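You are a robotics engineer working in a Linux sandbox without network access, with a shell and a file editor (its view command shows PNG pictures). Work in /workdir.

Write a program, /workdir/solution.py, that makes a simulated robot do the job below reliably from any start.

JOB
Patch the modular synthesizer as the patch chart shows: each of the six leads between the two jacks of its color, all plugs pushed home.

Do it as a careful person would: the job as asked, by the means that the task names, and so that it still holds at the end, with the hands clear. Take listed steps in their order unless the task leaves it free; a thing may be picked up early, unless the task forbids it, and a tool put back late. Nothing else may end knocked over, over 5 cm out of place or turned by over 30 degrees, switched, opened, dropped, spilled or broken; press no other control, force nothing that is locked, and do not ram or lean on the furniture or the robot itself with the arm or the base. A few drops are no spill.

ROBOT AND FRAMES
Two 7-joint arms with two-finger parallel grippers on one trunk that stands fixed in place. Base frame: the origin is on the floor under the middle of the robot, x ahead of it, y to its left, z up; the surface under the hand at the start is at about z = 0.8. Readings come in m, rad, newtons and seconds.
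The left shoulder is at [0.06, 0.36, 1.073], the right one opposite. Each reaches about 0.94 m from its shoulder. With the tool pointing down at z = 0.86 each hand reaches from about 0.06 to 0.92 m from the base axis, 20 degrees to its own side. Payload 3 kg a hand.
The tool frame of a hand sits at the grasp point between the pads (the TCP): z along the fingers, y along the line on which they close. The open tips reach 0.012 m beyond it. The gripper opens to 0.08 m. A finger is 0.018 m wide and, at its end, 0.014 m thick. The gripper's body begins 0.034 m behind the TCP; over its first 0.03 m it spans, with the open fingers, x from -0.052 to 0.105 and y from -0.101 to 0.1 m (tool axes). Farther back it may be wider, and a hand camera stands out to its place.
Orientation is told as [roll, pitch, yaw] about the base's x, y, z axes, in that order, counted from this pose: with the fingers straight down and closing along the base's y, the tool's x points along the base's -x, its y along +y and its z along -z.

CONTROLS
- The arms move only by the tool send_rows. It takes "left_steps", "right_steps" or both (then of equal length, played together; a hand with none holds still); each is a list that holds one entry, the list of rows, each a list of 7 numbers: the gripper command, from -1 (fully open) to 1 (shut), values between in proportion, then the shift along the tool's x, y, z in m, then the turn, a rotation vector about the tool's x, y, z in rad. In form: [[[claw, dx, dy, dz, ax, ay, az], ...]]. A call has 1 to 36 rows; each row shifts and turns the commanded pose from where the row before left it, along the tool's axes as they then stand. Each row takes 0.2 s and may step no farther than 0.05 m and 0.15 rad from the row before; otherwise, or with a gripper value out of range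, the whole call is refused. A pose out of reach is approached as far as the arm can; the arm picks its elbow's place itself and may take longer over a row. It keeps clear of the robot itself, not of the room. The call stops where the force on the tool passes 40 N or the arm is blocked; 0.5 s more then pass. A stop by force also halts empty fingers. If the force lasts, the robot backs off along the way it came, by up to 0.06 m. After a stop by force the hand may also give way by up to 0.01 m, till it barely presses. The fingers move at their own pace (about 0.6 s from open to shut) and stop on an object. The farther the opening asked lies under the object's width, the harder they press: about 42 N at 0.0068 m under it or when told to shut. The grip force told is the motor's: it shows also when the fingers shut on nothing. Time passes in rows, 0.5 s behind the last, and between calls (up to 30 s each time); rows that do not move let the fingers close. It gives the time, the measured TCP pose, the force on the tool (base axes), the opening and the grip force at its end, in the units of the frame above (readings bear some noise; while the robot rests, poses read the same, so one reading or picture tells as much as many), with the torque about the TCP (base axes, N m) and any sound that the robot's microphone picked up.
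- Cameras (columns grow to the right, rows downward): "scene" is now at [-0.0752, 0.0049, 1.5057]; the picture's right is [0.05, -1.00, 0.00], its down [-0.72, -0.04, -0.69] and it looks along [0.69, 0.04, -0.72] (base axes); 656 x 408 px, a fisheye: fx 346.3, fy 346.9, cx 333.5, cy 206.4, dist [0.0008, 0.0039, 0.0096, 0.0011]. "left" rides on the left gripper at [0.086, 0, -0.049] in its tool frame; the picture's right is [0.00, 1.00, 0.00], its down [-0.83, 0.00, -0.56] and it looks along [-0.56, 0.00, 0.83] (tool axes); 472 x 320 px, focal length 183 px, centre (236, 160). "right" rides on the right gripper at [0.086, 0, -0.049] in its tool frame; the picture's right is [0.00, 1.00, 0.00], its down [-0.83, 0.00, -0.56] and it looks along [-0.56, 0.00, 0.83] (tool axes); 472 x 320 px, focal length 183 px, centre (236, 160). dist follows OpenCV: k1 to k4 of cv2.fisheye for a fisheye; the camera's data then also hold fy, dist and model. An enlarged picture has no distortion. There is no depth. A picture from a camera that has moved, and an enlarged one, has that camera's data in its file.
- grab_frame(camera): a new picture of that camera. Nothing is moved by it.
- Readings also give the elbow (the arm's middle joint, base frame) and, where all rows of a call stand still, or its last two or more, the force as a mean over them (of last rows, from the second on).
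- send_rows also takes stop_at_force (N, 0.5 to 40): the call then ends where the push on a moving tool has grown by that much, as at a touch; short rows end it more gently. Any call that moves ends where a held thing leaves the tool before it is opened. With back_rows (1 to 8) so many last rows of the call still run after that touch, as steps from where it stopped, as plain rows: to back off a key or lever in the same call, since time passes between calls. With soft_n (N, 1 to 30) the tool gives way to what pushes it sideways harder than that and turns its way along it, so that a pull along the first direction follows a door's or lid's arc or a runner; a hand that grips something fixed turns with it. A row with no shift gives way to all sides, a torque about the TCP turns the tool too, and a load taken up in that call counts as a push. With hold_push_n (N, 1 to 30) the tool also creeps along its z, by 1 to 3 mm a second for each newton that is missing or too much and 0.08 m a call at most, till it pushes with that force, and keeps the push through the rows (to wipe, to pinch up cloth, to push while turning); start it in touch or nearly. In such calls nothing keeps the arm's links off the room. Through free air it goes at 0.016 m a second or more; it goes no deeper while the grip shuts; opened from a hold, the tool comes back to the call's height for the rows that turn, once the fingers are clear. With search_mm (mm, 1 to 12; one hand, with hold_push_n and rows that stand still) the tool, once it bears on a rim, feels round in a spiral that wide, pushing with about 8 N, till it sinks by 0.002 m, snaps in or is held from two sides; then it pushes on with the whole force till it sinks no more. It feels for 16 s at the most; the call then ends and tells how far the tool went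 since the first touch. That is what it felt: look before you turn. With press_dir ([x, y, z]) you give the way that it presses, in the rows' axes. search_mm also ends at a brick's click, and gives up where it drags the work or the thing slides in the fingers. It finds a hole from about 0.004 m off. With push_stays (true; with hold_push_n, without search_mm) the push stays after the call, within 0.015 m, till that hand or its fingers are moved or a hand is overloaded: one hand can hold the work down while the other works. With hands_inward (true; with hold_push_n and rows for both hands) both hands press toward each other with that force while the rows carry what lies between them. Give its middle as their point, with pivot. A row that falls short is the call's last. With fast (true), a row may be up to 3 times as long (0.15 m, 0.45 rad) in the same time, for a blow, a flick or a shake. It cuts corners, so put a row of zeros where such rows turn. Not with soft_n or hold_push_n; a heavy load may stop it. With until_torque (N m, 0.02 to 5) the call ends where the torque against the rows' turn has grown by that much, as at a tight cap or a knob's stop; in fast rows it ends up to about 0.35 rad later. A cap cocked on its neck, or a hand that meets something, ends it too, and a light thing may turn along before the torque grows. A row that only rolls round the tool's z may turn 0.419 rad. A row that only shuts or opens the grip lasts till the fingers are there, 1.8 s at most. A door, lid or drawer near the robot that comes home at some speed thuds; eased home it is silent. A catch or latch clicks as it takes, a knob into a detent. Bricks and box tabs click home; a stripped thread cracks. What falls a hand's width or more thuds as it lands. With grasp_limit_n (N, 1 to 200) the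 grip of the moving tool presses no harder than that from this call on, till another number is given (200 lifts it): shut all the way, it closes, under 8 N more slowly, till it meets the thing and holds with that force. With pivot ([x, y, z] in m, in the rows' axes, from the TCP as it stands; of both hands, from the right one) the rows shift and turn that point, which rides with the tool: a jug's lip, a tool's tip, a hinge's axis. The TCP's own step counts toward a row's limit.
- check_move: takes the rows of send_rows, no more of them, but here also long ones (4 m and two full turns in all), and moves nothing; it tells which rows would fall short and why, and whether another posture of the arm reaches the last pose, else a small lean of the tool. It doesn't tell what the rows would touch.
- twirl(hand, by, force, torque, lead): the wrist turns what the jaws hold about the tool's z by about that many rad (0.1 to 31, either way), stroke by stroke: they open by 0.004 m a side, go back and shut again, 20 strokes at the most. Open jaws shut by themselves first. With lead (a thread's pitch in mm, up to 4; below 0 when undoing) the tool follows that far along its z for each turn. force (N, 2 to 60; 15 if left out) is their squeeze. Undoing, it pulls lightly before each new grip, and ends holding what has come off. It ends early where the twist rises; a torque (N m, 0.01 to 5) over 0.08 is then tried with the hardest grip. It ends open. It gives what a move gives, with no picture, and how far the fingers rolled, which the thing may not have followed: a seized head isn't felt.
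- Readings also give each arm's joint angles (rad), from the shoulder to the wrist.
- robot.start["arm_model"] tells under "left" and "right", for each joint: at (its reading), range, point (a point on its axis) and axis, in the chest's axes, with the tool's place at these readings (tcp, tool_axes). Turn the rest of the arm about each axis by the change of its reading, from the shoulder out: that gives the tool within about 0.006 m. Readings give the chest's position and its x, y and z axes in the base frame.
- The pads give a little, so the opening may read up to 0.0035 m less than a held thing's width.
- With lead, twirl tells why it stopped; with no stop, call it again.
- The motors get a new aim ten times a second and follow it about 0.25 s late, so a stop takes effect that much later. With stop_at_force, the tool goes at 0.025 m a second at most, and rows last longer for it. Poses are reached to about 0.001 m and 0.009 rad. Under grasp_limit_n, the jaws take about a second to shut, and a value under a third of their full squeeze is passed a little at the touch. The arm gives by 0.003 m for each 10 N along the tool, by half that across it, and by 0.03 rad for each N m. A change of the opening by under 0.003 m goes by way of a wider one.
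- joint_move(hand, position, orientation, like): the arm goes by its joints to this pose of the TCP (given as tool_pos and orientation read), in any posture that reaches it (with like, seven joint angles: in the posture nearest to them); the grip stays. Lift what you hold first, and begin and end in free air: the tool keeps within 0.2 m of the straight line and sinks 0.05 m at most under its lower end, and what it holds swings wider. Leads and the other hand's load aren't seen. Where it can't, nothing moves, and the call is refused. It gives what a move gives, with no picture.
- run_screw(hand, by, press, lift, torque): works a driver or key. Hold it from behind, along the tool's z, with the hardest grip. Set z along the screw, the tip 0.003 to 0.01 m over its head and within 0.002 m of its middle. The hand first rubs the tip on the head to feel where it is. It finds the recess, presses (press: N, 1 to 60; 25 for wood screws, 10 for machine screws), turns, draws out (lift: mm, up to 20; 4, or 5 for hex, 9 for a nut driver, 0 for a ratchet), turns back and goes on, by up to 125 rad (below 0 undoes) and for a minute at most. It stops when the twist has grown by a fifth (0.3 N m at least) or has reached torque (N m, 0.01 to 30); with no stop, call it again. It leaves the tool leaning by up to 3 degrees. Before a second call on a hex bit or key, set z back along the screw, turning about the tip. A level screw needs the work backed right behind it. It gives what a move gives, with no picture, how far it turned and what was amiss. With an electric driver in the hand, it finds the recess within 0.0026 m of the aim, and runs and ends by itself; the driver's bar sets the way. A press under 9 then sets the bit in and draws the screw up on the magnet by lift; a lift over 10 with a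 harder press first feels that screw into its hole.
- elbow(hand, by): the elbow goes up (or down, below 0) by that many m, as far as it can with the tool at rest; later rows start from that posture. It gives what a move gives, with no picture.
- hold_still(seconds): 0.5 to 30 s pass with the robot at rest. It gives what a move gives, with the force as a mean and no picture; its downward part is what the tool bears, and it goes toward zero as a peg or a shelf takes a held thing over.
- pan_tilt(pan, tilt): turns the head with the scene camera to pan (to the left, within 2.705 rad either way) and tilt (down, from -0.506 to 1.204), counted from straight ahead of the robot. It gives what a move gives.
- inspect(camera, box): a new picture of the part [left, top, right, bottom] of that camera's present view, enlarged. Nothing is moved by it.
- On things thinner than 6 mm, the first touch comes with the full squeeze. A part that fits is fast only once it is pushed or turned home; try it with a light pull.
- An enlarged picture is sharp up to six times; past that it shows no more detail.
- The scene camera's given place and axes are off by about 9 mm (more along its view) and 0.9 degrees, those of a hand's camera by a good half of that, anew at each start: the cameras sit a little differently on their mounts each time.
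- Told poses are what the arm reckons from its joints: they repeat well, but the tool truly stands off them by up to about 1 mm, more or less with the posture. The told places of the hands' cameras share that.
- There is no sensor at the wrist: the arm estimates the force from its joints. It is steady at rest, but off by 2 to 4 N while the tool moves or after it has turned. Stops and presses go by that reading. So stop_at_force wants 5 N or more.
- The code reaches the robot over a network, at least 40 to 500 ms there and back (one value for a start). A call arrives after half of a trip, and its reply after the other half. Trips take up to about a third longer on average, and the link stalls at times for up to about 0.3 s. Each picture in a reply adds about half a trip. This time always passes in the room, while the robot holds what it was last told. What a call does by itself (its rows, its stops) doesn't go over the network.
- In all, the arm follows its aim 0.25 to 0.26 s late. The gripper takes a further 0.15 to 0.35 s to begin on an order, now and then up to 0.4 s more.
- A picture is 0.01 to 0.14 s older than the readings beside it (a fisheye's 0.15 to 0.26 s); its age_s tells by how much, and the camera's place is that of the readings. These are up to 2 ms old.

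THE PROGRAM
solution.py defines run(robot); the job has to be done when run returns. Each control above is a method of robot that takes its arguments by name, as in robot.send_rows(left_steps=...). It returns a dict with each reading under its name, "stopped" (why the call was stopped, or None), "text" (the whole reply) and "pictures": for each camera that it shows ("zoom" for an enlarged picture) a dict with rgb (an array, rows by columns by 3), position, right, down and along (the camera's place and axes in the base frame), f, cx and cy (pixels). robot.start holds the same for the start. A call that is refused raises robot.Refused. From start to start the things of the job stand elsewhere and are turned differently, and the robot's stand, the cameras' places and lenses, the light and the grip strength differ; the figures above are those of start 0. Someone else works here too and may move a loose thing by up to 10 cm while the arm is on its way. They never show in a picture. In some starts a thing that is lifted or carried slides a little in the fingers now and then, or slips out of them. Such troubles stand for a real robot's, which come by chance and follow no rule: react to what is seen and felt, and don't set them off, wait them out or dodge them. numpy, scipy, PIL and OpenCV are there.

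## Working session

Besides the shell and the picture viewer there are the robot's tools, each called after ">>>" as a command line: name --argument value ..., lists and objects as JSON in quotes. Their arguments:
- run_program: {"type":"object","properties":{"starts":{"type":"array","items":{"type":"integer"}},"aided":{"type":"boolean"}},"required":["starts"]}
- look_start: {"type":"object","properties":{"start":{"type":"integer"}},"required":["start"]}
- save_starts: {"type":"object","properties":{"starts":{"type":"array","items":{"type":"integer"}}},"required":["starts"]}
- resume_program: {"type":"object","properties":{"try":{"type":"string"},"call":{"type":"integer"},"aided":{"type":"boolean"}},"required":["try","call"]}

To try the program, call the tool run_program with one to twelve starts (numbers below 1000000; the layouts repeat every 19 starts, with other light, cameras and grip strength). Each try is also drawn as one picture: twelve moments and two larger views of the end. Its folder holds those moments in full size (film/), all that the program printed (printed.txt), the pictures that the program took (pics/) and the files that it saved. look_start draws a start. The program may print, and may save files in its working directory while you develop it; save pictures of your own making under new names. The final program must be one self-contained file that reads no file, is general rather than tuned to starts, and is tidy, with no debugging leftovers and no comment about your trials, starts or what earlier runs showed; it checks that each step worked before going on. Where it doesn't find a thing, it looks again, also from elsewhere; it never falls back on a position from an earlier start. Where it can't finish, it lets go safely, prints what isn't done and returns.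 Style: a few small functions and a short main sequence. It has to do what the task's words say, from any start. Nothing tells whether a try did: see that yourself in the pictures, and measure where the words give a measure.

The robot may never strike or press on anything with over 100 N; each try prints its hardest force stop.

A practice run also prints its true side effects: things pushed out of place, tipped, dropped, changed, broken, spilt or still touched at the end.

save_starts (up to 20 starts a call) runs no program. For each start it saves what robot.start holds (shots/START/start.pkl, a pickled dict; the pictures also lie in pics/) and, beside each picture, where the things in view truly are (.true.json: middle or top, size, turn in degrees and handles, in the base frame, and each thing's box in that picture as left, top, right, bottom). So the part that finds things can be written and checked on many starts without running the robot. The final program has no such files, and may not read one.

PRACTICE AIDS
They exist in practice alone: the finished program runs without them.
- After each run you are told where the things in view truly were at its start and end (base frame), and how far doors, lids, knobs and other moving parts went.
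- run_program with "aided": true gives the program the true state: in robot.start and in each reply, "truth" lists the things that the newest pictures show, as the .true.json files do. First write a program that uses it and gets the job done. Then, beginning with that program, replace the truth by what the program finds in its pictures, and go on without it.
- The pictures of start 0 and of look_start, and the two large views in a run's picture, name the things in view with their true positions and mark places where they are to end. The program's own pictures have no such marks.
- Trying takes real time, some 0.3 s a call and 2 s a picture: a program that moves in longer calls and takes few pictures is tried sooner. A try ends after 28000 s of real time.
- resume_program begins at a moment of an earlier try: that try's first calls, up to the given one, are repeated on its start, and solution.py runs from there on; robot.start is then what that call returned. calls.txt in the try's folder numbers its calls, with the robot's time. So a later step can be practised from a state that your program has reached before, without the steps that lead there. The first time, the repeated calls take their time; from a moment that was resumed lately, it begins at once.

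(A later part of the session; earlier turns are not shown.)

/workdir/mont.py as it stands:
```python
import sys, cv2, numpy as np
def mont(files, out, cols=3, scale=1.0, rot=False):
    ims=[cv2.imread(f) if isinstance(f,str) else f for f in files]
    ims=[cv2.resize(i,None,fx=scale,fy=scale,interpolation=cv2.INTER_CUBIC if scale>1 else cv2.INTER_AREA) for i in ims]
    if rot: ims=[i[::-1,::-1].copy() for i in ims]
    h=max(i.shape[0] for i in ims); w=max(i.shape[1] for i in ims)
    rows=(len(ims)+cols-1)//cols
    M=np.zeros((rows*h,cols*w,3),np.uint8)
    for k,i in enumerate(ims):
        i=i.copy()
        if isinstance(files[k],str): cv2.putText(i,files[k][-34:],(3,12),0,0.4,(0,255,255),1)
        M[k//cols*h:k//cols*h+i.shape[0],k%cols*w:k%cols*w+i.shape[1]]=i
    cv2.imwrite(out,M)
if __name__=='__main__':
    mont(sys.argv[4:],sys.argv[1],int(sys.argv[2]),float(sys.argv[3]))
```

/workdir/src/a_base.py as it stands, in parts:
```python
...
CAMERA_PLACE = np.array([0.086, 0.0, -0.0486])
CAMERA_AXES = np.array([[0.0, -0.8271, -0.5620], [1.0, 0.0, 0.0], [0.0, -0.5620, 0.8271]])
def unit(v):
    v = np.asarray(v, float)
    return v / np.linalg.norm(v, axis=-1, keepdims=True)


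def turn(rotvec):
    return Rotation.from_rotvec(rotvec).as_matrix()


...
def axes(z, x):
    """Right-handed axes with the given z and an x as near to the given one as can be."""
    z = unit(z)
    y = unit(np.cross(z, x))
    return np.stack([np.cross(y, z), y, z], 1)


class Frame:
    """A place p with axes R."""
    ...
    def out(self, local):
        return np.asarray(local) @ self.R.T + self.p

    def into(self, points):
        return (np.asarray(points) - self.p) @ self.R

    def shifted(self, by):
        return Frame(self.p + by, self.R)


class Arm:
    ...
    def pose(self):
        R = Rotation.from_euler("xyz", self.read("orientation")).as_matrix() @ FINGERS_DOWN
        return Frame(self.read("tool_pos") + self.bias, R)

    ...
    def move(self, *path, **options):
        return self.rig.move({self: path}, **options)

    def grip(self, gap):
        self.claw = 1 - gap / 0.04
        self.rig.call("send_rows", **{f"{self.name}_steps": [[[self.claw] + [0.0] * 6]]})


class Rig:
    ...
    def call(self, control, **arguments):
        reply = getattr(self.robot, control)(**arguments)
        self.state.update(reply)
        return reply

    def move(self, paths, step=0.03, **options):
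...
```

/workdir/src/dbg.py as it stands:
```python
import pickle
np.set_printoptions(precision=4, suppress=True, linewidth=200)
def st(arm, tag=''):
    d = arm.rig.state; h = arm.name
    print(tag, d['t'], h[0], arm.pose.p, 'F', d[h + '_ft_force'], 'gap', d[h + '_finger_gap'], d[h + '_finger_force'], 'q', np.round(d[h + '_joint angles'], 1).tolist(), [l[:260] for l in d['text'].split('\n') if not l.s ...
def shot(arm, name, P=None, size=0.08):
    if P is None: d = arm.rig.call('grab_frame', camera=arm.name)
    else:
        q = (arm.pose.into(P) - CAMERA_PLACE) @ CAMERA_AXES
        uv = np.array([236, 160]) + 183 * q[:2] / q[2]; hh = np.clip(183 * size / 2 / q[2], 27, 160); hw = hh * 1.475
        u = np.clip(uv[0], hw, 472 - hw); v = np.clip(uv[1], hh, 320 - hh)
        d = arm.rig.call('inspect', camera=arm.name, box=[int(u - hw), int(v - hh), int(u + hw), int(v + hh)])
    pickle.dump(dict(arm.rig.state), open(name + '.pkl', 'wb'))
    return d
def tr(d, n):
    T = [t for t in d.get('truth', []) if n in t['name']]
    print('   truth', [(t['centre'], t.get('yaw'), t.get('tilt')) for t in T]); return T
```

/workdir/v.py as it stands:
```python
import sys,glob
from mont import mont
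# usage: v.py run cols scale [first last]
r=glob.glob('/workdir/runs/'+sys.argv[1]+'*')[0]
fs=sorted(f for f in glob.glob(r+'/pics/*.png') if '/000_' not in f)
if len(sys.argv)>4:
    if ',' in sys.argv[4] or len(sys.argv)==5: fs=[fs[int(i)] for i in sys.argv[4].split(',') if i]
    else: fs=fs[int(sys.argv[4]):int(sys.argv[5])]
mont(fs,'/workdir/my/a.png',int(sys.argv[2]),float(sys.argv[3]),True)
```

>>> resume_program --try "009_start0" --call 16 --aided true

```text
start 0: the program ran to its end; ended at 124 s after 84 calls; force stops 1, the hardest at 40 N; side effects: msyn green a is still touched; msyn green lead is still touched; picture: runs/010_start0/film.png
truly, at the start (base frame, m): green patch lead middle [0.599, 0.134, 0.803]; green plug middle [0.587, 0.273, 0.806], turned -177.0 degrees; green plug middle [0.6, -0.006, 0.806], turned -177.0 degrees; orange patch lead middle [0.628, 0.136, 0.803]; orange plug middle [0.617, 0.275, 0.806], turned -177.0 degrees; orange plug middle [0.63, -0.003, 0.806], turned -177.0 degrees; red patch lead middle [0.664, 0.124, 0.803]; red plug middle [0.65, 0.263, 0.806], turned -176.0 degrees; red plug middle [0.667, -0.016, 0.806], turned -176.0 degrees; purple patch lead middle [0.712, 0.122, 0.803]; purple plug middle [0.705, 0.261, 0.806], turned -179.0 degrees; purple plug middle [0.709, -0.018, 0.806], turned -179.0 degrees; yellow patch lead middle [0.752, 0.129, 0.803]; yellow plug middle [0.754, 0.268, 0.806], turned 177.0 degrees; yellow plug middle [0.74, -0.01, 0.806], turned 177.0 degrees; blue patch lead middle [0.817, 0.161, 0.803]
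truly, at the end (base frame, m): green patch lead middle [0.609, -0.239, 0.858]; green plug middle [0.626, -0.208, 0.864], turned -179.0 degrees; green plug middle [0.589, -0.163, 0.806], turned 168.0 degrees; orange patch lead middle [0.628, 0.136, 0.803]; orange plug middle [0.617, 0.275, 0.806], turned -177.0 degrees; orange plug middle [0.63, -0.003, 0.806], turned -177.0 degrees; red patch lead middle [0.664, 0.124, 0.803]; red plug middle [0.65, 0.263, 0.806], turned -176.0 degrees; red plug middle [0.667, -0.016, 0.806], turned -176.0 degrees; purple patch lead middle [0.712, 0.122, 0.803]; purple plug middle [0.705, 0.261, 0.806], turned -179.0 degrees; purple plug middle [0.709, -0.018, 0.806], turned -179.0 degrees; yellow patch lead middle [0.752, 0.129, 0.803]; yellow plug middle [0.754, 0.268, 0.806], turned 177.0 degrees; yellow plug middle [0.74, -0.01, 0.806], turned 177.0 degrees; blue patch lead middle [0.817, 0.161, 0.803]
 1.7] 0.0108 ['stops so far: 1, the hardest at 40 N'] 
8 103.7 [-0.1 -0.3 -6.4] [-0.5, 3.9, 2.9] 0.0108 ['stops so far: 1, the hardest at 40 N'] 
9 104.6 [-0.  -0.3 -7.4] [-0.8, 3.4, 2.0] 0.0108 ['stops so far: 1, the hardest at 40 N'] 
10 105.4 [-0.1 -0.1 -8.4] [0.0, 2.9, 1.5] 0.0108 ['stops so far: 1, the hardest at 40 N'] 
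11 106.2 [ 0.2 -0.2 -9.1] [0.2, 1.8, 2.5] 0.0108 ['stops so far: 1, the hardest at 40 N'] 
12 107.0 [ 0.2 -0.2 -9.3] [-0.2, 1.1, 2.8] 0.0108 ['stops so far: 1, the hardest at 40 N'] 
13 107.9 [  0.1  -0.1 -10. ] [-1.3, 1.2, 4.7] 0.0108 ['stops so far: 1, the hardest at 40 N'] 
14 108.8 [  0.1  -0.1 -10.2] [-1.5, 1.7, 6.0] 0.0108 ['stops so far: 1, the hardest at 40 N'] 
15 109.8 [ -0.   -0.4 -11. ] [-1.8, 2.3, 7.5] 0.0108 ['stops so far: 1, the hardest at 40 N'] 
16 110.6 [ -0.   -0.3 -11.2] [-2.1, 2.2, 7.5] 0.0108 ['stops so far: 1, the hardest at 40 N'] 
17 111.5 [  0.4  -0.1 -15.5] [-1.0, 2.3, 9.9] 0.0108 ['heard: snap', 'stops so far: 1, the hardest at 40 N'] 
   truth [([0.627, -0.208, 0.851], -179.0, 1), ([0.591, -0.163, 0.806], 168.0, 90)]
17 112.7 [  0.4  -0.2 -15.5] [-0.5, 2.5, 9.8] 0.0108 ['stops so far: 1, the hardest at 40 N'] 
16 113.5 [  0.4  -0.2 -15.5] [0.5, 2.6, 7.8] 0.0108 ['stops so far: 1, the hardest at 40 N'] 
15 114.3 [  0.4  -0.2 -15.5] [1.2, 3.1, 6.1] 0.0108 ['stops so far: 1, the hardest at 40 N'] 
14 115.2 [  0.4  -0.2 -15.5] [1.5, 3.3, 4.7] 0.0108 ['stops so far: 1, the hardest at 40 N'] 
13 116.0 [  0.4  -0.2 -15.5] [1.9, 3.6, 2.8] 0.0108 ['stops so far: 1, the hardest at 40 N'] 
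12 116.8 [  0.4  -0.2 -15.5] [2.5, 4.0, 0.7] 0.0108 ['stops so far: 1, the hardest at 40 N'] 
11 117.7 [  0.4  -0.2 -15.5] [3.3, 1.7, -1.6] 0.0108 ['stops so far: 1, the hardest at 40 N'] 
10 118.5 [ -0.2  -0.1 -13.2] [4.5, 1.6, -7.8] 0.0108 ['stops so far: 1, the hardest at 40 N'] 
9 119.3 [ -0.4   0.  -12. ] [5.5, 2.5, -8.1] 0.0108 ['stops so far: 1, the hardest at 40 N'] 
8 120.2 [ -0.5  -0.2 -10.1] [3.5, 2.5, -4.2] 0.0108 ['stops so far: 1, the hardest at 40 N'] 
7 121.0 [-0.7 -0.2 -7.6] [3.9, 1.5, -3.9] 0.0108 ['stops so far: 1, the hardest at 40 N'] 
6 121.8 [-0.7 -0.2 -6.9] [1.4, 1.3, -3.8] 0.0108 ['stops so far: 1, the hardest at 40 N'] 
5 122.7 [-0.8 -0.  -4.7] [0.5, 0.9, -1.2] 0.0108 ['heard: pop', 'stops so far: 1, the hardest at 40 N'] 
4 123.5 [-1.2 -0.4 -3.1] [0.2, -0.6, -0.8] 0.0108 ['stops so far: 1, the hardest at 40 N'] 
3 124.3 [-1.3 -0.3 -2.2] [-0.2, -1.1, -1.3] 0.0108 ['stops so far: 1, the hardest at 40 N']
```

```bash
cd /workdir; head -19 runs/010*/printed.txt | cut -c1-150;  python3 v.py 010 4 0.9 0 4
```

```text
hover 30.7 [ 1.7 -8.   3.9] [0.1, 0.9, 0.9] 0.0108 ['stops so far: 1, the hardest at 40 N'] 
   truth [([0.628, -0.217, 0.87], 178.0, 2), ([0.591, -0.162, 0.806], 172.0, 90)]
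(9, 0) 34.1 [ 8.9  0.2 -1.7] [2.3, -1.8, 0.1] 0.0108 ['stops so far: 1, the hardest at 40 N'] stopped in row 8 (right hand): the force on the tool cha
(4, 0) 38.1 [ 4.2 -0.1 -1.7] [-1.3, -0.2, 1.3] 0.0108 ['stops so far: 1, the hardest at 40 N'] stopped in row 8 (right hand): the force on the tool ch
(3, 0) 42.1 [ 2.3 -0.4 -2.5] [-0.3, -0.3, 2.2] 0.0108 ['stops so far: 1, the hardest at 40 N'] stopped in row 7 (right hand): the force on the tool ch
(2, 0) 46.5 [ 2.   0.3 -2.4] [-1.2, -0.4, 0.0] 0.0108 ['stops so far: 1, the hardest at 40 N'] stopped in row 9 (right hand): the force on the tool ch
(-3, 0) 50.2 [-3.2 -0.1 -1.6] [-0.5, 0.7, 2.4] 0.0108 ['stops so far: 1, the hardest at 40 N'] stopped in row 6 (right hand): the force on the tool ch
(-2, 0) 54.6 [-0.3 -0.  -2.7] [1.7, -0.3, -0.2] 0.0108 ['stops so far: 1, the hardest at 40 N'] stopped in row 9 (right hand): the force on the tool c
(0, 3) 58.8 [-1.4  2.8 -1.9] [-0.9, 1.2, 0.3] 0.0108 ['stops so far: 1, the hardest at 40 N'] stopped in row 8 (right hand): the force on the tool cha
(0, 2) 62.9 [-0.1  2.2 -1.7] [-0.4, -0.8, -0.3] 0.0108 ['stops so far: 1, the hardest at 40 N'] stopped in row 8 (right hand): the force on the tool c
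(0, -3) 66.8 [-0.8 -2.7 -1.7] [-1.4, -1.6, 0.8] 0.0108 ['stops so far: 1, the hardest at 40 N'] stopped in row 7 (right hand): the force on the tool c
(0, -2) 71.1 [ 0.7 -0.1 -6.4] [1.7, 4.6, 2.5] 0.0108 ['stops so far: 1, the hardest at 40 N'] 
(1, 0) 75.8 [ 0.7 -0.2 -7.5] [-0.6, -1.3, 2.9] 0.0108 ['stops so far: 1, the hardest at 40 N'] 
(-1, 0) 80.5 [ 0.4 -0.1 -5.9] [3.2, 1.7, 3.2] 0.0108 ['stops so far: 1, the hardest at 40 N'] 
(0, 1) 85.2 [-0.2 -0.1 -7.5] [3.0, -1.7, 2.2] 0.0108 ['stops so far: 1, the hardest at 40 N'] 
(0, -1) 90.1 [-0.3 -0.1 -7.3] [1.6, -1.0, -1.0] 0.0108 ['stops so far: 1, the hardest at 40 N'] stopped in row 9 (right hand): the force on the tool c
(0, 0) 94.8 [-0.1 -0.1 -6. ] [-0.6, 2.3, 2.4] 0.0108 ['stops so far: 1, the hardest at 40 N'] 
0 97.0 [-1.  -0.8  0.5] [-0.3, -0.5, -0.9] 0.0108 ['stops so far: 1, the hardest at 40 N'] 
1 97.9 [-1.1 -0.8 -0.4] [-0.6, -0.4, -1.4] 0.0108 ['stops so far: 1, the hardest at 40 N'] 
```

View /workdir/my/a.png

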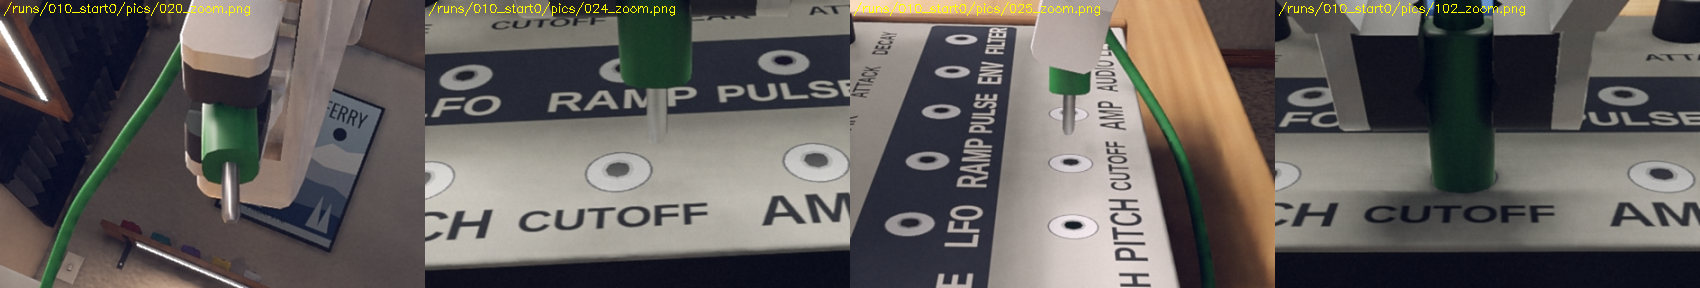

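```bash
cd /workdir; cat > src/t1.py <<'E'
def run(robot):
    rig = Rig(robot); L, R = rig.left, rig.right
    for a in (L, R):
        a.bias = robot.start['pictures'][a.name]['position'] - a.pose.out(CAMERA_PLACE); a.aim = a.pose
    panel = Frame([0.6456, -0.2077, 0.8403], turn(Z * 0.0205)); U, V = panel.R[:, 0], panel.R[:, 1]
    leads = [('orange', (0.617, 0.275), (0.63, -0.003), 6, 7), ('blue', (0.805, 0.3), (0.818, 0.021), 5, 6), ('purple', (0.705, 0.261), (0.709, -0.018), 7, 5),
             ('green', (0.587, 0.273), (0.6, -0.006), 3, 4), ('red', (0.65, 0.263), (0.667, -0.016), 1, 3), ('yellow', (0.754, 0.268), (0.74, -0.01), 2, 1)]
    def near(d, n, c):
        T = tr(d, n + ' plug'); return min(T, key=lambda t: np.linalg.norm(t['centre'] - c))
    def lean(th): return axes(-Z * np.cos(th) + U * np.sin(th), -U)
    def hpose(g): return axes(-V * np.cos(g) - Z * np.sin(g), V * np.sin(g) - Z * np.cos(g))
    def insert(n, jack, c, ax):
        RI = axes(-Z, -U) @ axes(ax, X).T
        at = lambda h: Frame(jack + Z * h - RI @ (c + ax * 0.0245), RI)
        R.move(at(0.008), step=0.005, stop_at_force=12); st(R, 'hover')
        shot(R, n + '_hover_r', jack + Z * 0.02, 0.06); t = near(shot(L, n + '_hover_l', jack + Z * 0.015, 0.06), n[:-1], jack)
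        c2 = R.pose.into(t['centre']); print(c, c2); c = np.array([(c[0] + c2[0]) / 2, 0, c2[2]])
        R.move(at(0.002)); R.move(at(-0.008), step=0.002, stop_at_force=8)
        depth = lambda: (jack - R.pose.out(c + ax * 0.0245))[2]
        if depth() < 0.004:
            rig.call('send_rows', right_steps=[[[1] + [0] * 6] * 3], hold_push_n=14, search_mm=4, press_dir=ax.tolist()); st(R, 'search'); R.aim = R.pose
        R.aim = R.aim
        R.move(R.aim.shifted(-Z * (0.022 - (jack - R.aim.out(c + ax * 0.0245))[2])), step=0.003); st(R, 'push %.4f' % depth())
        R.move(R.aim.shifted(Z * 0.007)); R.grip(0.017)
    station = panel.out([0.02, 0.2, 0.09])
    for n, A, B, kb, kf in leads:
        print('=====', n)
        a = unit([A[0] - B[0], A[1] - B[1], 0]); c = np.array([*A, 0.806])
        g = Frame(c + a * 0.009 + Z * 0.0068, axes(-Z, a))
        L.claw = 0.56; R.claw = -0.5
        eye = panel.out([-0.1, 0, 0.26]); Rc = axes(panel.p - eye, Y) @ CAMERA_AXES.T
        rig.move({L: [g.shifted(Z * 0.2), g.shifted(Z * 0.05)], R: [Frame(eye - Rc @ CAMERA_PLACE, Rc)] * 2})
        shot(R, n + '_panel', panel.p + Z * 0.03, 0.24); shot(L, n + '_table', c, 0.08)
        L.move(g, step=0.01); L.grip(0); st(L, 'picked'); inH = L.pose.into(c); inH[1] = 0
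        Hs = Frame(station + V * 0.11 + Z * 0.2, hpose(np.radians(50)))
        rig.move({L: [g.shifted([0, -0.03, 0.12]), g.shifted([0, -0.12, 0.3]), Hs], R: [R.aim, R.aim.shifted([-0.15, 0, 0]), Frame(station - U * 0.12 - V * 0.05, lean(np.radians(45)))]}); st(L, 'station'); st(R)
        t = near(shot(R, n + '_hang0_r', station, 0.2), n, station); shot(L, n + '_hang0_l', station, 0.2)
        R.move(Frame(t['centre'] - U * 0.05, lean(np.radians(45))))
        t = near(shot(R, n + '_hang1_r', t['centre'], 0.08), n, station); shot(L, n + '_hang1_l', t['centre'], 0.08)
        c = np.array(t['centre']); tl = np.radians(t['tilt']); a = -Z * np.cos(tl) - V * np.sin(tl)
        G = Frame(c - a * 0.009 - U * 0.003, axes(a + U, -U))
        R.move(G.shifted(-U * 0.03), G, step=0.01); R.grip(0); st(R, 'took')
        t = near(shot(R, n + '_held_r', c, 0.06), n, c); shot(L, n + '_held_l', c, 0.06)
        inI = R.pose.into(t['centre']); inI[1] = 0; ax = unit([1, 0, 1])
        jack = panel.out([-0.02, 0.037 * (4 - kf), 0])
        I = lambda du, h: Frame(jack + U * du + Z * h - lean(np.pi / 4) @ (inI + ax * 0.0245), lean(np.pi / 4))
        Hh = lambda du, h: Frame(jack + U * (du - 0.02) + V * 0.16 + Z * (0.17 + h), hpose(np.radians(50)))
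        dv = V * ((G.p - jack) @ V)
        rig.move({R: [I(-0.06, 0.06).shifted(dv), I(-0.06, 0.06), I(-0.04, 0.03)], L: [Hh(-0.06, 0.07).shifted(dv), Hh(-0.06, 0.06), Hh(0, 0.0)]}); st(R, 'front'); st(L)
        shot(R, n + '_front_r')
        R.move(I(0, 0.015), step=0.005, stop_at_force=12)
        insert(n + 'B', jack, inI, ax)
        R.move(Frame(R.aim.out([0, 0, -0.04]), R.aim.R), step=0.01); R.move(R.aim.shifted(-U * 0.08 - V * 0.03 + Z * 0.03)); st(R, 'out')
        shot(R, n + '_seated', jack, 0.12)
        a = unit(panel.R @ [-0.35, 0.35, -0.85]); c = jack + panel.R @ [-0.08, 0.1, 0.1]
        RH = axes(-V + a * (a @ V), a); H = Frame(c - RH @ inH, RH)
        th = np.radians(12); side = H.R[:, 1] * np.sign(-H.R[0, 1]); RI = axes(a * np.cos(th) - side * np.sin(th), side)
        G = Frame(c - a * 0.0155, RI); R.claw = 0.4; pre = Frame(G.out([0.04, 0, -0.03]), RI)
        rig.move({L: [H], R: [pre.shifted(-U * 0.05 - V * 0.1 + Z * 0.03)]}); R.move(pre); st(L, 'offer'); st(R)
        tr(shot(R, n + '_offer_r', c, 0.08), n + ' plug'); print(c)
        R.move(Frame(G.out([0.015, 0, -0.002]), RI), G, step=0.005, stop_at_force=10); R.grip(0); st(R, 'handed')
        L.grip(0.03); L.move(Frame(H.out([0.0, 0, -0.06]), H.R))
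        inI = R.pose.into(c); inI[1] = 0; ax = np.array([np.sin(th), 0, np.cos(th)])
        shot(R, n + '_handed_r', c, 0.06); shot(L, n + '_handed_l', c, 0.06)
        back = panel.out([0.02, 0.037 * (4 - kb), 0])
        I = lambda du, h: Frame(back + U * du + Z * h - lean(th) @ (inI + ax * 0.0245), lean(th))
        Hv = Frame(back + V * 0.19 + Z * 0.11, hpose(np.radians(50)))
        L.move(L.aim.shifted(V * 0.1 + Z * 0.08), Hv.shifted(V * 0.12 + Z * 0.08))
        R.move(I(-0.09, 0.11), I(0, 0.11)); st(R, 'above'); L.move(Hv); st(L)
        shot(R, n + '_above_r'); shot(L, n + '_above_l', back + Z * 0.06, 0.2)
        insert(n + 'A', back, inI, ax)
        shot(L, n + '_in_l', back + Z * 0.04, 0.16); shot(R, n + '_in_r')
        R.move(R.aim.shifted(Z * 0.14), step=0.005, stop_at_force=8); st(R, 'up')
        shot(L, n + '_after_l', back + Z * 0.06, 0.2)
        L.move(L.aim.shifted(V * 0.1 + Z * 0.1 - U * 0.03))
    R.move(Frame(eye - Rc @ CAMERA_PLACE, Rc)); tr(shot(R, 'end_panel', panel.p + Z * 0.03, 0.24), 'plug')
E
cat src/a_base.py src/dbg.py src/t1.py > solution.py
```

```text
(no output)
```

>>> run_program --starts '[0]' --aided true

```text
start 0: the program crashed; ended at 93 s after 63 calls; force stops 0; side effects: msyn blue a is still touched; picture: runs/011_start0/film.png
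truly, at the start (base frame, m): green patch lead middle [0.599, 0.134, 0.803]; green plug middle [0.587, 0.273, 0.806], turned -177.0 degrees; green plug middle [0.6, -0.006, 0.806], turned -177.0 degrees; orange patch lead middle [0.628, 0.136, 0.803]; orange plug middle [0.617, 0.275, 0.806], turned -177.0 degrees; orange plug middle [0.63, -0.003, 0.806], turned -177.0 degrees; red patch lead middle [0.664, 0.124, 0.803]; red plug middle [0.65, 0.263, 0.806], turned -176.0 degrees; red plug middle [0.667, -0.016, 0.806], turned -176.0 degrees; purple patch lead middle [0.712, 0.122, 0.803]; purple plug middle [0.705, 0.261, 0.806], turned -179.0 degrees; purple plug middle [0.709, -0.018, 0.806], turned -179.0 degrees; yellow patch lead middle [0.752, 0.129, 0.803]; yellow plug middle [0.754, 0.268, 0.806], turned 177.0 degrees; yellow plug middle [0.74, -0.01, 0.806], turned 177.0 degrees; blue patch lead middle [0.817, 0.161, 0.803]
truly, at the end (base frame, m): green patch lead middle [0.599, 0.134, 0.803]; green plug middle [0.587, 0.273, 0.806], turned -177.0 degrees; green plug middle [0.6, -0.006, 0.806], turned -177.0 degrees; orange patch lead middle [0.672, -0.326, 0.908]; orange plug middle [0.669, -0.281, 0.851], turned -178.0 degrees; orange plug middle [0.63, -0.319, 0.851], turned -175.0 degrees; red patch lead middle [0.664, 0.124, 0.803]; red plug middle [0.65, 0.263, 0.806], turned -176.0 degrees; red plug middle [0.667, -0.016, 0.806], turned -176.0 degrees; purple patch lead middle [0.712, 0.122, 0.803]; purple plug middle [0.705, 0.261, 0.806], turned -179.0 degrees; purple plug middle [0.709, -0.018, 0.806], turned -179.0 degrees; yellow patch lead middle [0.752, 0.129, 0.803]; yellow plug middle [0.754, 0.268, 0.806], turned 177.0 degrees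; yellow plug middle [0.74, -0.01, 0.806], turned 177.0 degrees; blue patch lead middle [0.676, 0.02, 1.073]
0.0127] [ 0.0009 -0.0005  0.0121]
push 0.0141 34.5 r [ 0.6205 -0.3189  0.8599] F [2.1, 3.6, 21.5] gap 0.0108 41.7 q [-1.6, -1.2, 1.9, 2.3, 2.4, 0.7, -1.4] ['heard: snap']
out 40.0 r [ 0.5131 -0.3519  0.9176] F [-0.8, -0.4, -0.4] gap 0.0168 0.0 q [-1.3, -1.1, 1.6, 2.7, 2.3, 0.7, -1.4] []
offer 44.3 l [ 0.5433 -0.2101  0.9361] F [0.7, 1.8, -1.3] gap 0.0105 42.2 q [0.1, 0.8, 0.8, 1.7, 1.3, 0.5, -1.9] []
 44.3 r [ 0.5173 -0.2353  0.9883] F [0.2, -2.0, 1.0] gap 0.0237 0.0 q [-1.5, -0.7, 1.5, 2.3, 1.0, 1.4, -0.4] []
   truth [([0.547, -0.218, 0.942], -178.0, 31), ([0.629, -0.319, 0.851], -174.0, 1)]
[ 0.5458 -0.2207  0.9403]
handed 48.8 r [ 0.5507 -0.2248  0.9531] F [-1.3, 4.1, 2.1] gap 0.0108 41.7 q [-1.6, -0.7, 1.7, 2.2, 1.1, 1.4, -0.4] []
above 57.6 r [ 0.6662 -0.2818  0.9891] F [-0.9, -0.7, -0.2] gap 0.0108 42.3 q [-1.7, -0.9, 1.7, 2.0, 1.1, 1.0, -0.6] []
 59.2 l [ 0.6629 -0.0896  0.9514] F [0.3, 2.2, -1.7] gap 0.0294 0.0 q [0.1, 0.7, 0.6, 1.6, 0.5, 0.6, -1.4] []
hover 64.5 r [ 0.6674 -0.2821  0.8853] F [-1.5, 0.4, -1.1] gap 0.0108 42.3 q [-1.9, -1.0, 1.9, 2.0, 1.3, 0.9, -0.6] []
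   truth [([0.668, -0.282, 0.872], -178.0, 1), ([0.63, -0.319, 0.851], -175.0, 0)]
[0.003  0.     0.0142] [0.0022 0.0001 0.0131]
push 0.0139 69.2 r [ 0.668  -0.2812  0.8643] F [-1.7, 2.2, 21.1] gap 0.0108 41.8 q [-1.9, -1.0, 1.9, 2.0, 1.3, 0.9, -0.7] ['heard: snap']
up 78.5 r [ 0.6666 -0.2819  1.0017] F [-0.2, 1.5, 0.5] gap 0.0168 0.1 q [-1.7, -0.9, 1.7, 2.0, 1.1, 1.0, -0.5] []
===== blue
picked 88.1 l [0.8037 0.3105 0.8136] F [-0.2, 0.8, -0.2] gap 0.0105 42.0 q [-0.1, 1.0, 0.2, 1.3, -0.2, 0.9, -1.4] []
station 93.1 l [0.659  0.1039 1.1311] F [0.5, 1.2, -2.2] gap 0.0105 42.1 q [-0.2, 0.2, 0.5, 1.8, 0.7, 1.0, -1.6] []
 93.1 r [ 0.5422 -0.0599  0.9272] F [-0.6, 0.6, -1.1] gap 0.06 0.0 q [-1.0, -1.3, 1.8, 2.3, 1.8, 0.5, -0.4] []
   truth []
Traceback (most recent call last):
  File "solution.py", line 159, in run
    t = near(shot(R, n + '_hang0_r', station, 0.2), n, station); shot(L, n + '_hang0_l', station, 0.2)
  File "solution.py", line 131, in near
    T = tr(d, n + ' plug'); return min(T, key=lambda t: np.linalg.norm(t['centre'] - c))
                                   ~~~^^^^^^^^^^^^^^^^^^^^^^^^^^^^^^^^^^^^^^^^^^^^^^^^^^
ValueError: min() iterable argument is empty
```

```bash
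cd /workdir && ls && cat src/a_base.py && cat src/dbg.py && cat src/t1.py
```

```text
ba.py
geo.py
lib0.py
mont.py
my
pics
runs
shots
solution.py
src
start0
syn.py
v.py
vis.py
import cv2
import numpy as np
from scipy.optimize import least_squares, linear_sum_assignment
from scipy.spatial.transform import Rotation

X, Y, Z = np.eye(3)
FINGERS_DOWN = np.diag([-1.0, 1.0, -1.0])
CAMERA_PLACE = np.array([0.086, 0.0, -0.0486])
CAMERA_AXES = np.array([[0.0, -0.8271, -0.5620], [1.0, 0.0, 0.0], [0.0, -0.5620, 0.8271]])


def unit(v):
    v = np.asarray(v, float)
    return v / np.linalg.norm(v, axis=-1, keepdims=True)


def turn(rotvec):
    return Rotation.from_rotvec(rotvec).as_matrix()


def turn_between(a, b):
    return Rotation.from_matrix(a.T @ b).as_rotvec()


def axes(z, x):
    """Right-handed axes with the given z and an x as near to the given one as can be."""
    z = unit(z)
    y = unit(np.cross(z, x))
    return np.stack([np.cross(y, z), y, z], 1)


class Frame:
    """A place p with axes R."""

    def __init__(self, p, R):
        self.p, self.R = np.array(p, float), np.array(R, float)

    def out(self, local):
        return np.asarray(local) @ self.R.T + self.p

    def into(self, points):
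        return (np.asarray(points) - self.p) @ self.R

    def shifted(self, by):
        return Frame(self.p + by, self.R)


class Arm:
    def __init__(self, rig, name):
        self.rig, self.name = rig, name
        self.bias = np.zeros(3)
        self.mount = np.zeros(6)
        self.claw = -1.0
        self.aim = self.pose

    def read(self, what):
        return np.array(self.rig.state[f"{self.name}_{what}"])

    @property
    def pose(self):
        R = Rotation.from_euler("xyz", self.read("orientation")).as_matrix() @ FINGERS_DOWN
        return Frame(self.read("tool_pos") + self.bias, R)

    def rows_to(self, goal, count):
        shift = (goal.p - self.aim.p) / count
        spin = turn_between(self.aim.R, goal.R) / count
        rows = [[self.claw, *(shift @ self.aim.R @ turn(spin * i)), *spin] for i in range(count)]
        self.aim = goal
        return np.array(rows).tolist()

    def move(self, *path, **options):
        return self.rig.move({self: path}, **options)

    def grip(self, gap):
        self.claw = 1 - gap / 0.04
        self.rig.call("send_rows", **{f"{self.name}_steps": [[[self.claw] + [0.0] * 6]]})


class Rig:
    def __init__(self, robot):
        self.robot, self.state = robot, dict(robot.start)
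        self.left, self.right = Arm(self, "left"), Arm(self, "right")

    def call(self, control, **arguments):
        reply = getattr(self.robot, control)(**arguments)
        self.state.update(reply)
        return reply

    def move(self, paths, step=0.03, **options):
        rows = {arm: [] for arm in paths}
        for goals in zip(*paths.values()):
            count = max(max(np.linalg.norm(goal.p - arm.aim.p) / step, np.linalg.norm(turn_between(arm.aim.R, goal.R)) / 0.12)
                        for arm, goal in zip(paths, goals))
            for arm, goal in zip(paths, goals):
                rows[arm] += arm.rows_to(goal, int(count) + 1)
        for first in range(0, max(map(len, rows.values())), 36):
            reply = self.call("send_rows", **{f"{arm.name}_steps": [r[first:first + 36]] for arm, r in rows.items()}, **options)
            if reply["stopped"]:
                break
        arrived = True
        for arm in paths:
            pose = arm.pose
            if reply["stopped"] or np.linalg.norm(pose.p - arm.aim.p) > 0.004 or np.linalg.norm(turn_between(pose.R, arm.aim.R)) > 0.03:
                arm.aim, arrived = pose, False
        return arrived
import pickle
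np.set_printoptions(precision=4, suppress=True, linewidth=200)
def st(arm, tag=''):
    d = arm.rig.state; h = arm.name
    print(tag, d['t'], h[0], arm.pose.p, 'F', d[h + '_ft_force'], 'gap', d[h + '_finger_gap'], d[h + '_finger_force'], 'q', np.round(d[h + '_joint angles'], 1).tolist(), [l[:260] for l in d['text'].split('\n') if not l.startswith(('left_', 'right_', 'left joints', 'right joints', 'chest', 'head', 't:'))])
def shot(arm, name, P=None, size=0.08):
    if P is None: d = arm.rig.call('grab_frame', camera=arm.name)
    else:
        q = (arm.pose.into(P) - CAMERA_PLACE) @ CAMERA_AXES
        uv = np.array([236, 160]) + 183 * q[:2] / q[2]; hh = np.clip(183 * size / 2 / q[2], 27, 160); hw = hh * 1.475
        u = np.clip(uv[0], hw, 472 - hw); v = np.clip(uv[1], hh, 320 - hh)
        d = arm.rig.call('inspect', camera=arm.name, box=[int(u - hw), int(v - hh), int(u + hw), int(v + hh)])
    pickle.dump(dict(arm.rig.state), open(name + '.pkl', 'wb'))
    return d
def tr(d, n):
    T = [t for t in d.get('truth', []) if n in t['name']]
    print('   truth', [(t['centre'], t.get('yaw'), t.get('tilt')) for t in T]); return T
def run(robot):
    rig = Rig(robot); L, R = rig.left, rig.right
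    for a in (L, R):
        a.bias = robot.start['pictures'][a.name]['position'] - a.pose.out(CAMERA_PLACE); a.aim = a.pose
    panel = Frame([0.6456, -0.2077, 0.8403], turn(Z * 0.0205)); U, V = panel.R[:, 0], panel.R[:, 1]
    leads = [('orange', (0.617, 0.275), (0.63, -0.003), 6, 7), ('blue', (0.805, 0.3), (0.818, 0.021), 5, 6), ('purple', (0.705, 0.261), (0.709, -0.018), 7, 5),
             ('green', (0.587, 0.273), (0.6, -0.006), 3, 4), ('red', (0.65, 0.263), (0.667, -0.016), 1, 3), ('yellow', (0.754, 0.268), (0.74, -0.01), 2, 1)]
    def near(d, n, c):
        T = tr(d, n + ' plug'); return min(T, key=lambda t: np.linalg.norm(t['centre'] - c))
    def lean(th): return axes(-Z * np.cos(th) + U * np.sin(th), -U)
    def hpose(g): return axes(-V * np.cos(g) - Z * np.sin(g), V * np.sin(g) - Z * np.cos(g))
    def insert(n, jack, c, ax):
        RI = axes(-Z, -U) @ axes(ax, X).T
        at = lambda h: Frame(jack + Z * h - RI @ (c + ax * 0.0245), RI)
        R.move(at(0.008), step=0.005, stop_at_force=12); st(R, 'hover')
        shot(R, n + '_hover_r', jack + Z * 0.02, 0.06); t = near(shot(L, n + '_hover_l', jack + Z * 0.015, 0.06), n[:-1], jack)
        c2 = R.pose.into(t['centre']); print(c, c2); c = np.array([(c[0] + c2[0]) / 2, 0, c2[2]])
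        R.move(at(0.002)); R.move(at(-0.008), step=0.002, stop_at_force=8)
        depth = lambda: (jack - R.pose.out(c + ax * 0.0245))[2]
        if depth() < 0.004:
            rig.call('send_rows', right_steps=[[[1] + [0] * 6] * 3], hold_push_n=14, search_mm=4, press_dir=ax.tolist()); st(R, 'search'); R.aim = R.pose
        R.aim = R.aim
        R.move(R.aim.shifted(-Z * (0.022 - (jack - R.aim.out(c + ax * 0.0245))[2])), step=0.003); st(R, 'push %.4f' % depth())
        R.move(R.aim.shifted(Z * 0.007)); R.grip(0.017)
    station = panel.out([0.02, 0.2, 0.09])
    for n, A, B, kb, kf in leads:
        print('=====', n)
        a = unit([A[0] - B[0], A[1] - B[1], 0]); c = np.array([*A, 0.806])
        g = Frame(c + a * 0.009 + Z * 0.0068, axes(-Z, a))
        L.claw = 0.56; R.claw = -0.5
        eye = panel.out([-0.1, 0, 0.26]); Rc = axes(panel.p - eye, Y) @ CAMERA_AXES.T
        rig.move({L: [g.shifted(Z * 0.2), g.shifted(Z * 0.05)], R: [Frame(eye - Rc @ CAMERA_PLACE, Rc)] * 2})
        shot(R, n + '_panel', panel.p + Z * 0.03, 0.24); shot(L, n + '_table', c, 0.08)
        L.move(g, step=0.01); L.grip(0); st(L, 'picked'); inH = L.pose.into(c); inH[1] = 0
        Hs = Frame(station + V * 0.11 + Z * 0.2, hpose(np.radians(50)))
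        rig.move({L: [g.shifted([0, -0.03, 0.12]), g.shifted([0, -0.12, 0.3]), Hs], R: [R.aim, R.aim.shifted([-0.15, 0, 0]), Frame(station - U * 0.12 - V * 0.05, lean(np.radians(45)))]}); st(L, 'station'); st(R)
        t = near(shot(R, n + '_hang0_r', station, 0.2), n, station); shot(L, n + '_hang0_l', station, 0.2)
        R.move(Frame(t['centre'] - U * 0.05, lean(np.radians(45))))
        t = near(shot(R, n + '_hang1_r', t['centre'], 0.08), n, station); shot(L, n + '_hang1_l', t['centre'], 0.08)
        c = np.array(t['centre']); tl = np.radians(t['tilt']); a = -Z * np.cos(tl) - V * np.sin(tl)
        G = Frame(c - a * 0.009 - U * 0.003, axes(a + U, -U))
        R.move(G.shifted(-U * 0.03), G, step=0.01); R.grip(0); st(R, 'took')
        t = near(shot(R, n + '_held_r', c, 0.06), n, c); shot(L, n + '_held_l', c, 0.06)
        inI = R.pose.into(t['centre']); inI[1] = 0; ax = unit([1, 0, 1])
        jack = panel.out([-0.02, 0.037 * (4 - kf), 0])
        I = lambda du, h: Frame(jack + U * du + Z * h - lean(np.pi / 4) @ (inI + ax * 0.0245), lean(np.pi / 4))
        Hh = lambda du, h: Frame(jack + U * (du - 0.02) + V * 0.16 + Z * (0.17 + h), hpose(np.radians(50)))
        dv = V * ((G.p - jack) @ V)
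        rig.move({R: [I(-0.06, 0.06).shifted(dv), I(-0.06, 0.06), I(-0.04, 0.03)], L: [Hh(-0.06, 0.07).shifted(dv), Hh(-0.06, 0.06), Hh(0, 0.0)]}); st(R, 'front'); st(L)
        shot(R, n + '_front_r')
        R.move(I(0, 0.015), step=0.005, stop_at_force=12)
        insert(n + 'B', jack, inI, ax)
        R.move(Frame(R.aim.out([0, 0, -0.04]), R.aim.R), step=0.01); R.move(R.aim.shifted(-U * 0.08 - V * 0.03 + Z * 0.03)); st(R, 'out')
        shot(R, n + '_seated', jack, 0.12)
        a = unit(panel.R @ [-0.35, 0.35, -0.85]); c = jack + panel.R @ [-0.08, 0.1, 0.1]
        RH = axes(-V + a * (a @ V), a); H = Frame(c - RH @ inH, RH)
        th = np.radians(12); side = H.R[:, 1] * np.sign(-H.R[0, 1]); RI = axes(a * np.cos(th) - side * np.sin(th), side)
        G = Frame(c - a * 0.0155, RI); R.claw = 0.4; pre = Frame(G.out([0.04, 0, -0.03]), RI)
        rig.move({L: [H], R: [pre.shifted(-U * 0.05 - V * 0.1 + Z * 0.03)]}); R.move(pre); st(L, 'offer'); st(R)
        tr(shot(R, n + '_offer_r', c, 0.08), n + ' plug'); print(c)
        R.move(Frame(G.out([0.015, 0, -0.002]), RI), G, step=0.005, stop_at_force=10); R.grip(0); st(R, 'handed')
        L.grip(0.03); L.move(Frame(H.out([0.0, 0, -0.06]), H.R))
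        inI = R.pose.into(c); inI[1] = 0; ax = np.array([np.sin(th), 0, np.cos(th)])
        shot(R, n + '_handed_r', c, 0.06); shot(L, n + '_handed_l', c, 0.06)
        back = panel.out([0.02, 0.037 * (4 - kb), 0])
        I = lambda du, h: Frame(back + U * du + Z * h - lean(th) @ (inI + ax * 0.0245), lean(th))
        Hv = Frame(back + V * 0.19 + Z * 0.11, hpose(np.radians(50)))
        L.move(L.aim.shifted(V * 0.1 + Z * 0.08), Hv.shifted(V * 0.12 + Z * 0.08))
        R.move(I(-0.09, 0.11), I(0, 0.11)); st(R, 'above'); L.move(Hv); st(L)
        shot(R, n + '_above_r'); shot(L, n + '_above_l', back + Z * 0.06, 0.2)
        insert(n + 'A', back, inI, ax)
        shot(L, n + '_in_l', back + Z * 0.04, 0.16); shot(R, n + '_in_r')
        R.move(R.aim.shifted(Z * 0.14), step=0.005, stop_at_force=8); st(R, 'up')
        shot(L, n + '_after_l', back + Z * 0.06, 0.2)
        L.move(L.aim.shifted(V * 0.1 + Z * 0.1 - U * 0.03))
    R.move(Frame(eye - Rc @ CAMERA_PLACE, Rc)); tr(shot(R, 'end_panel', panel.p + Z * 0.03, 0.24), 'plug')
```

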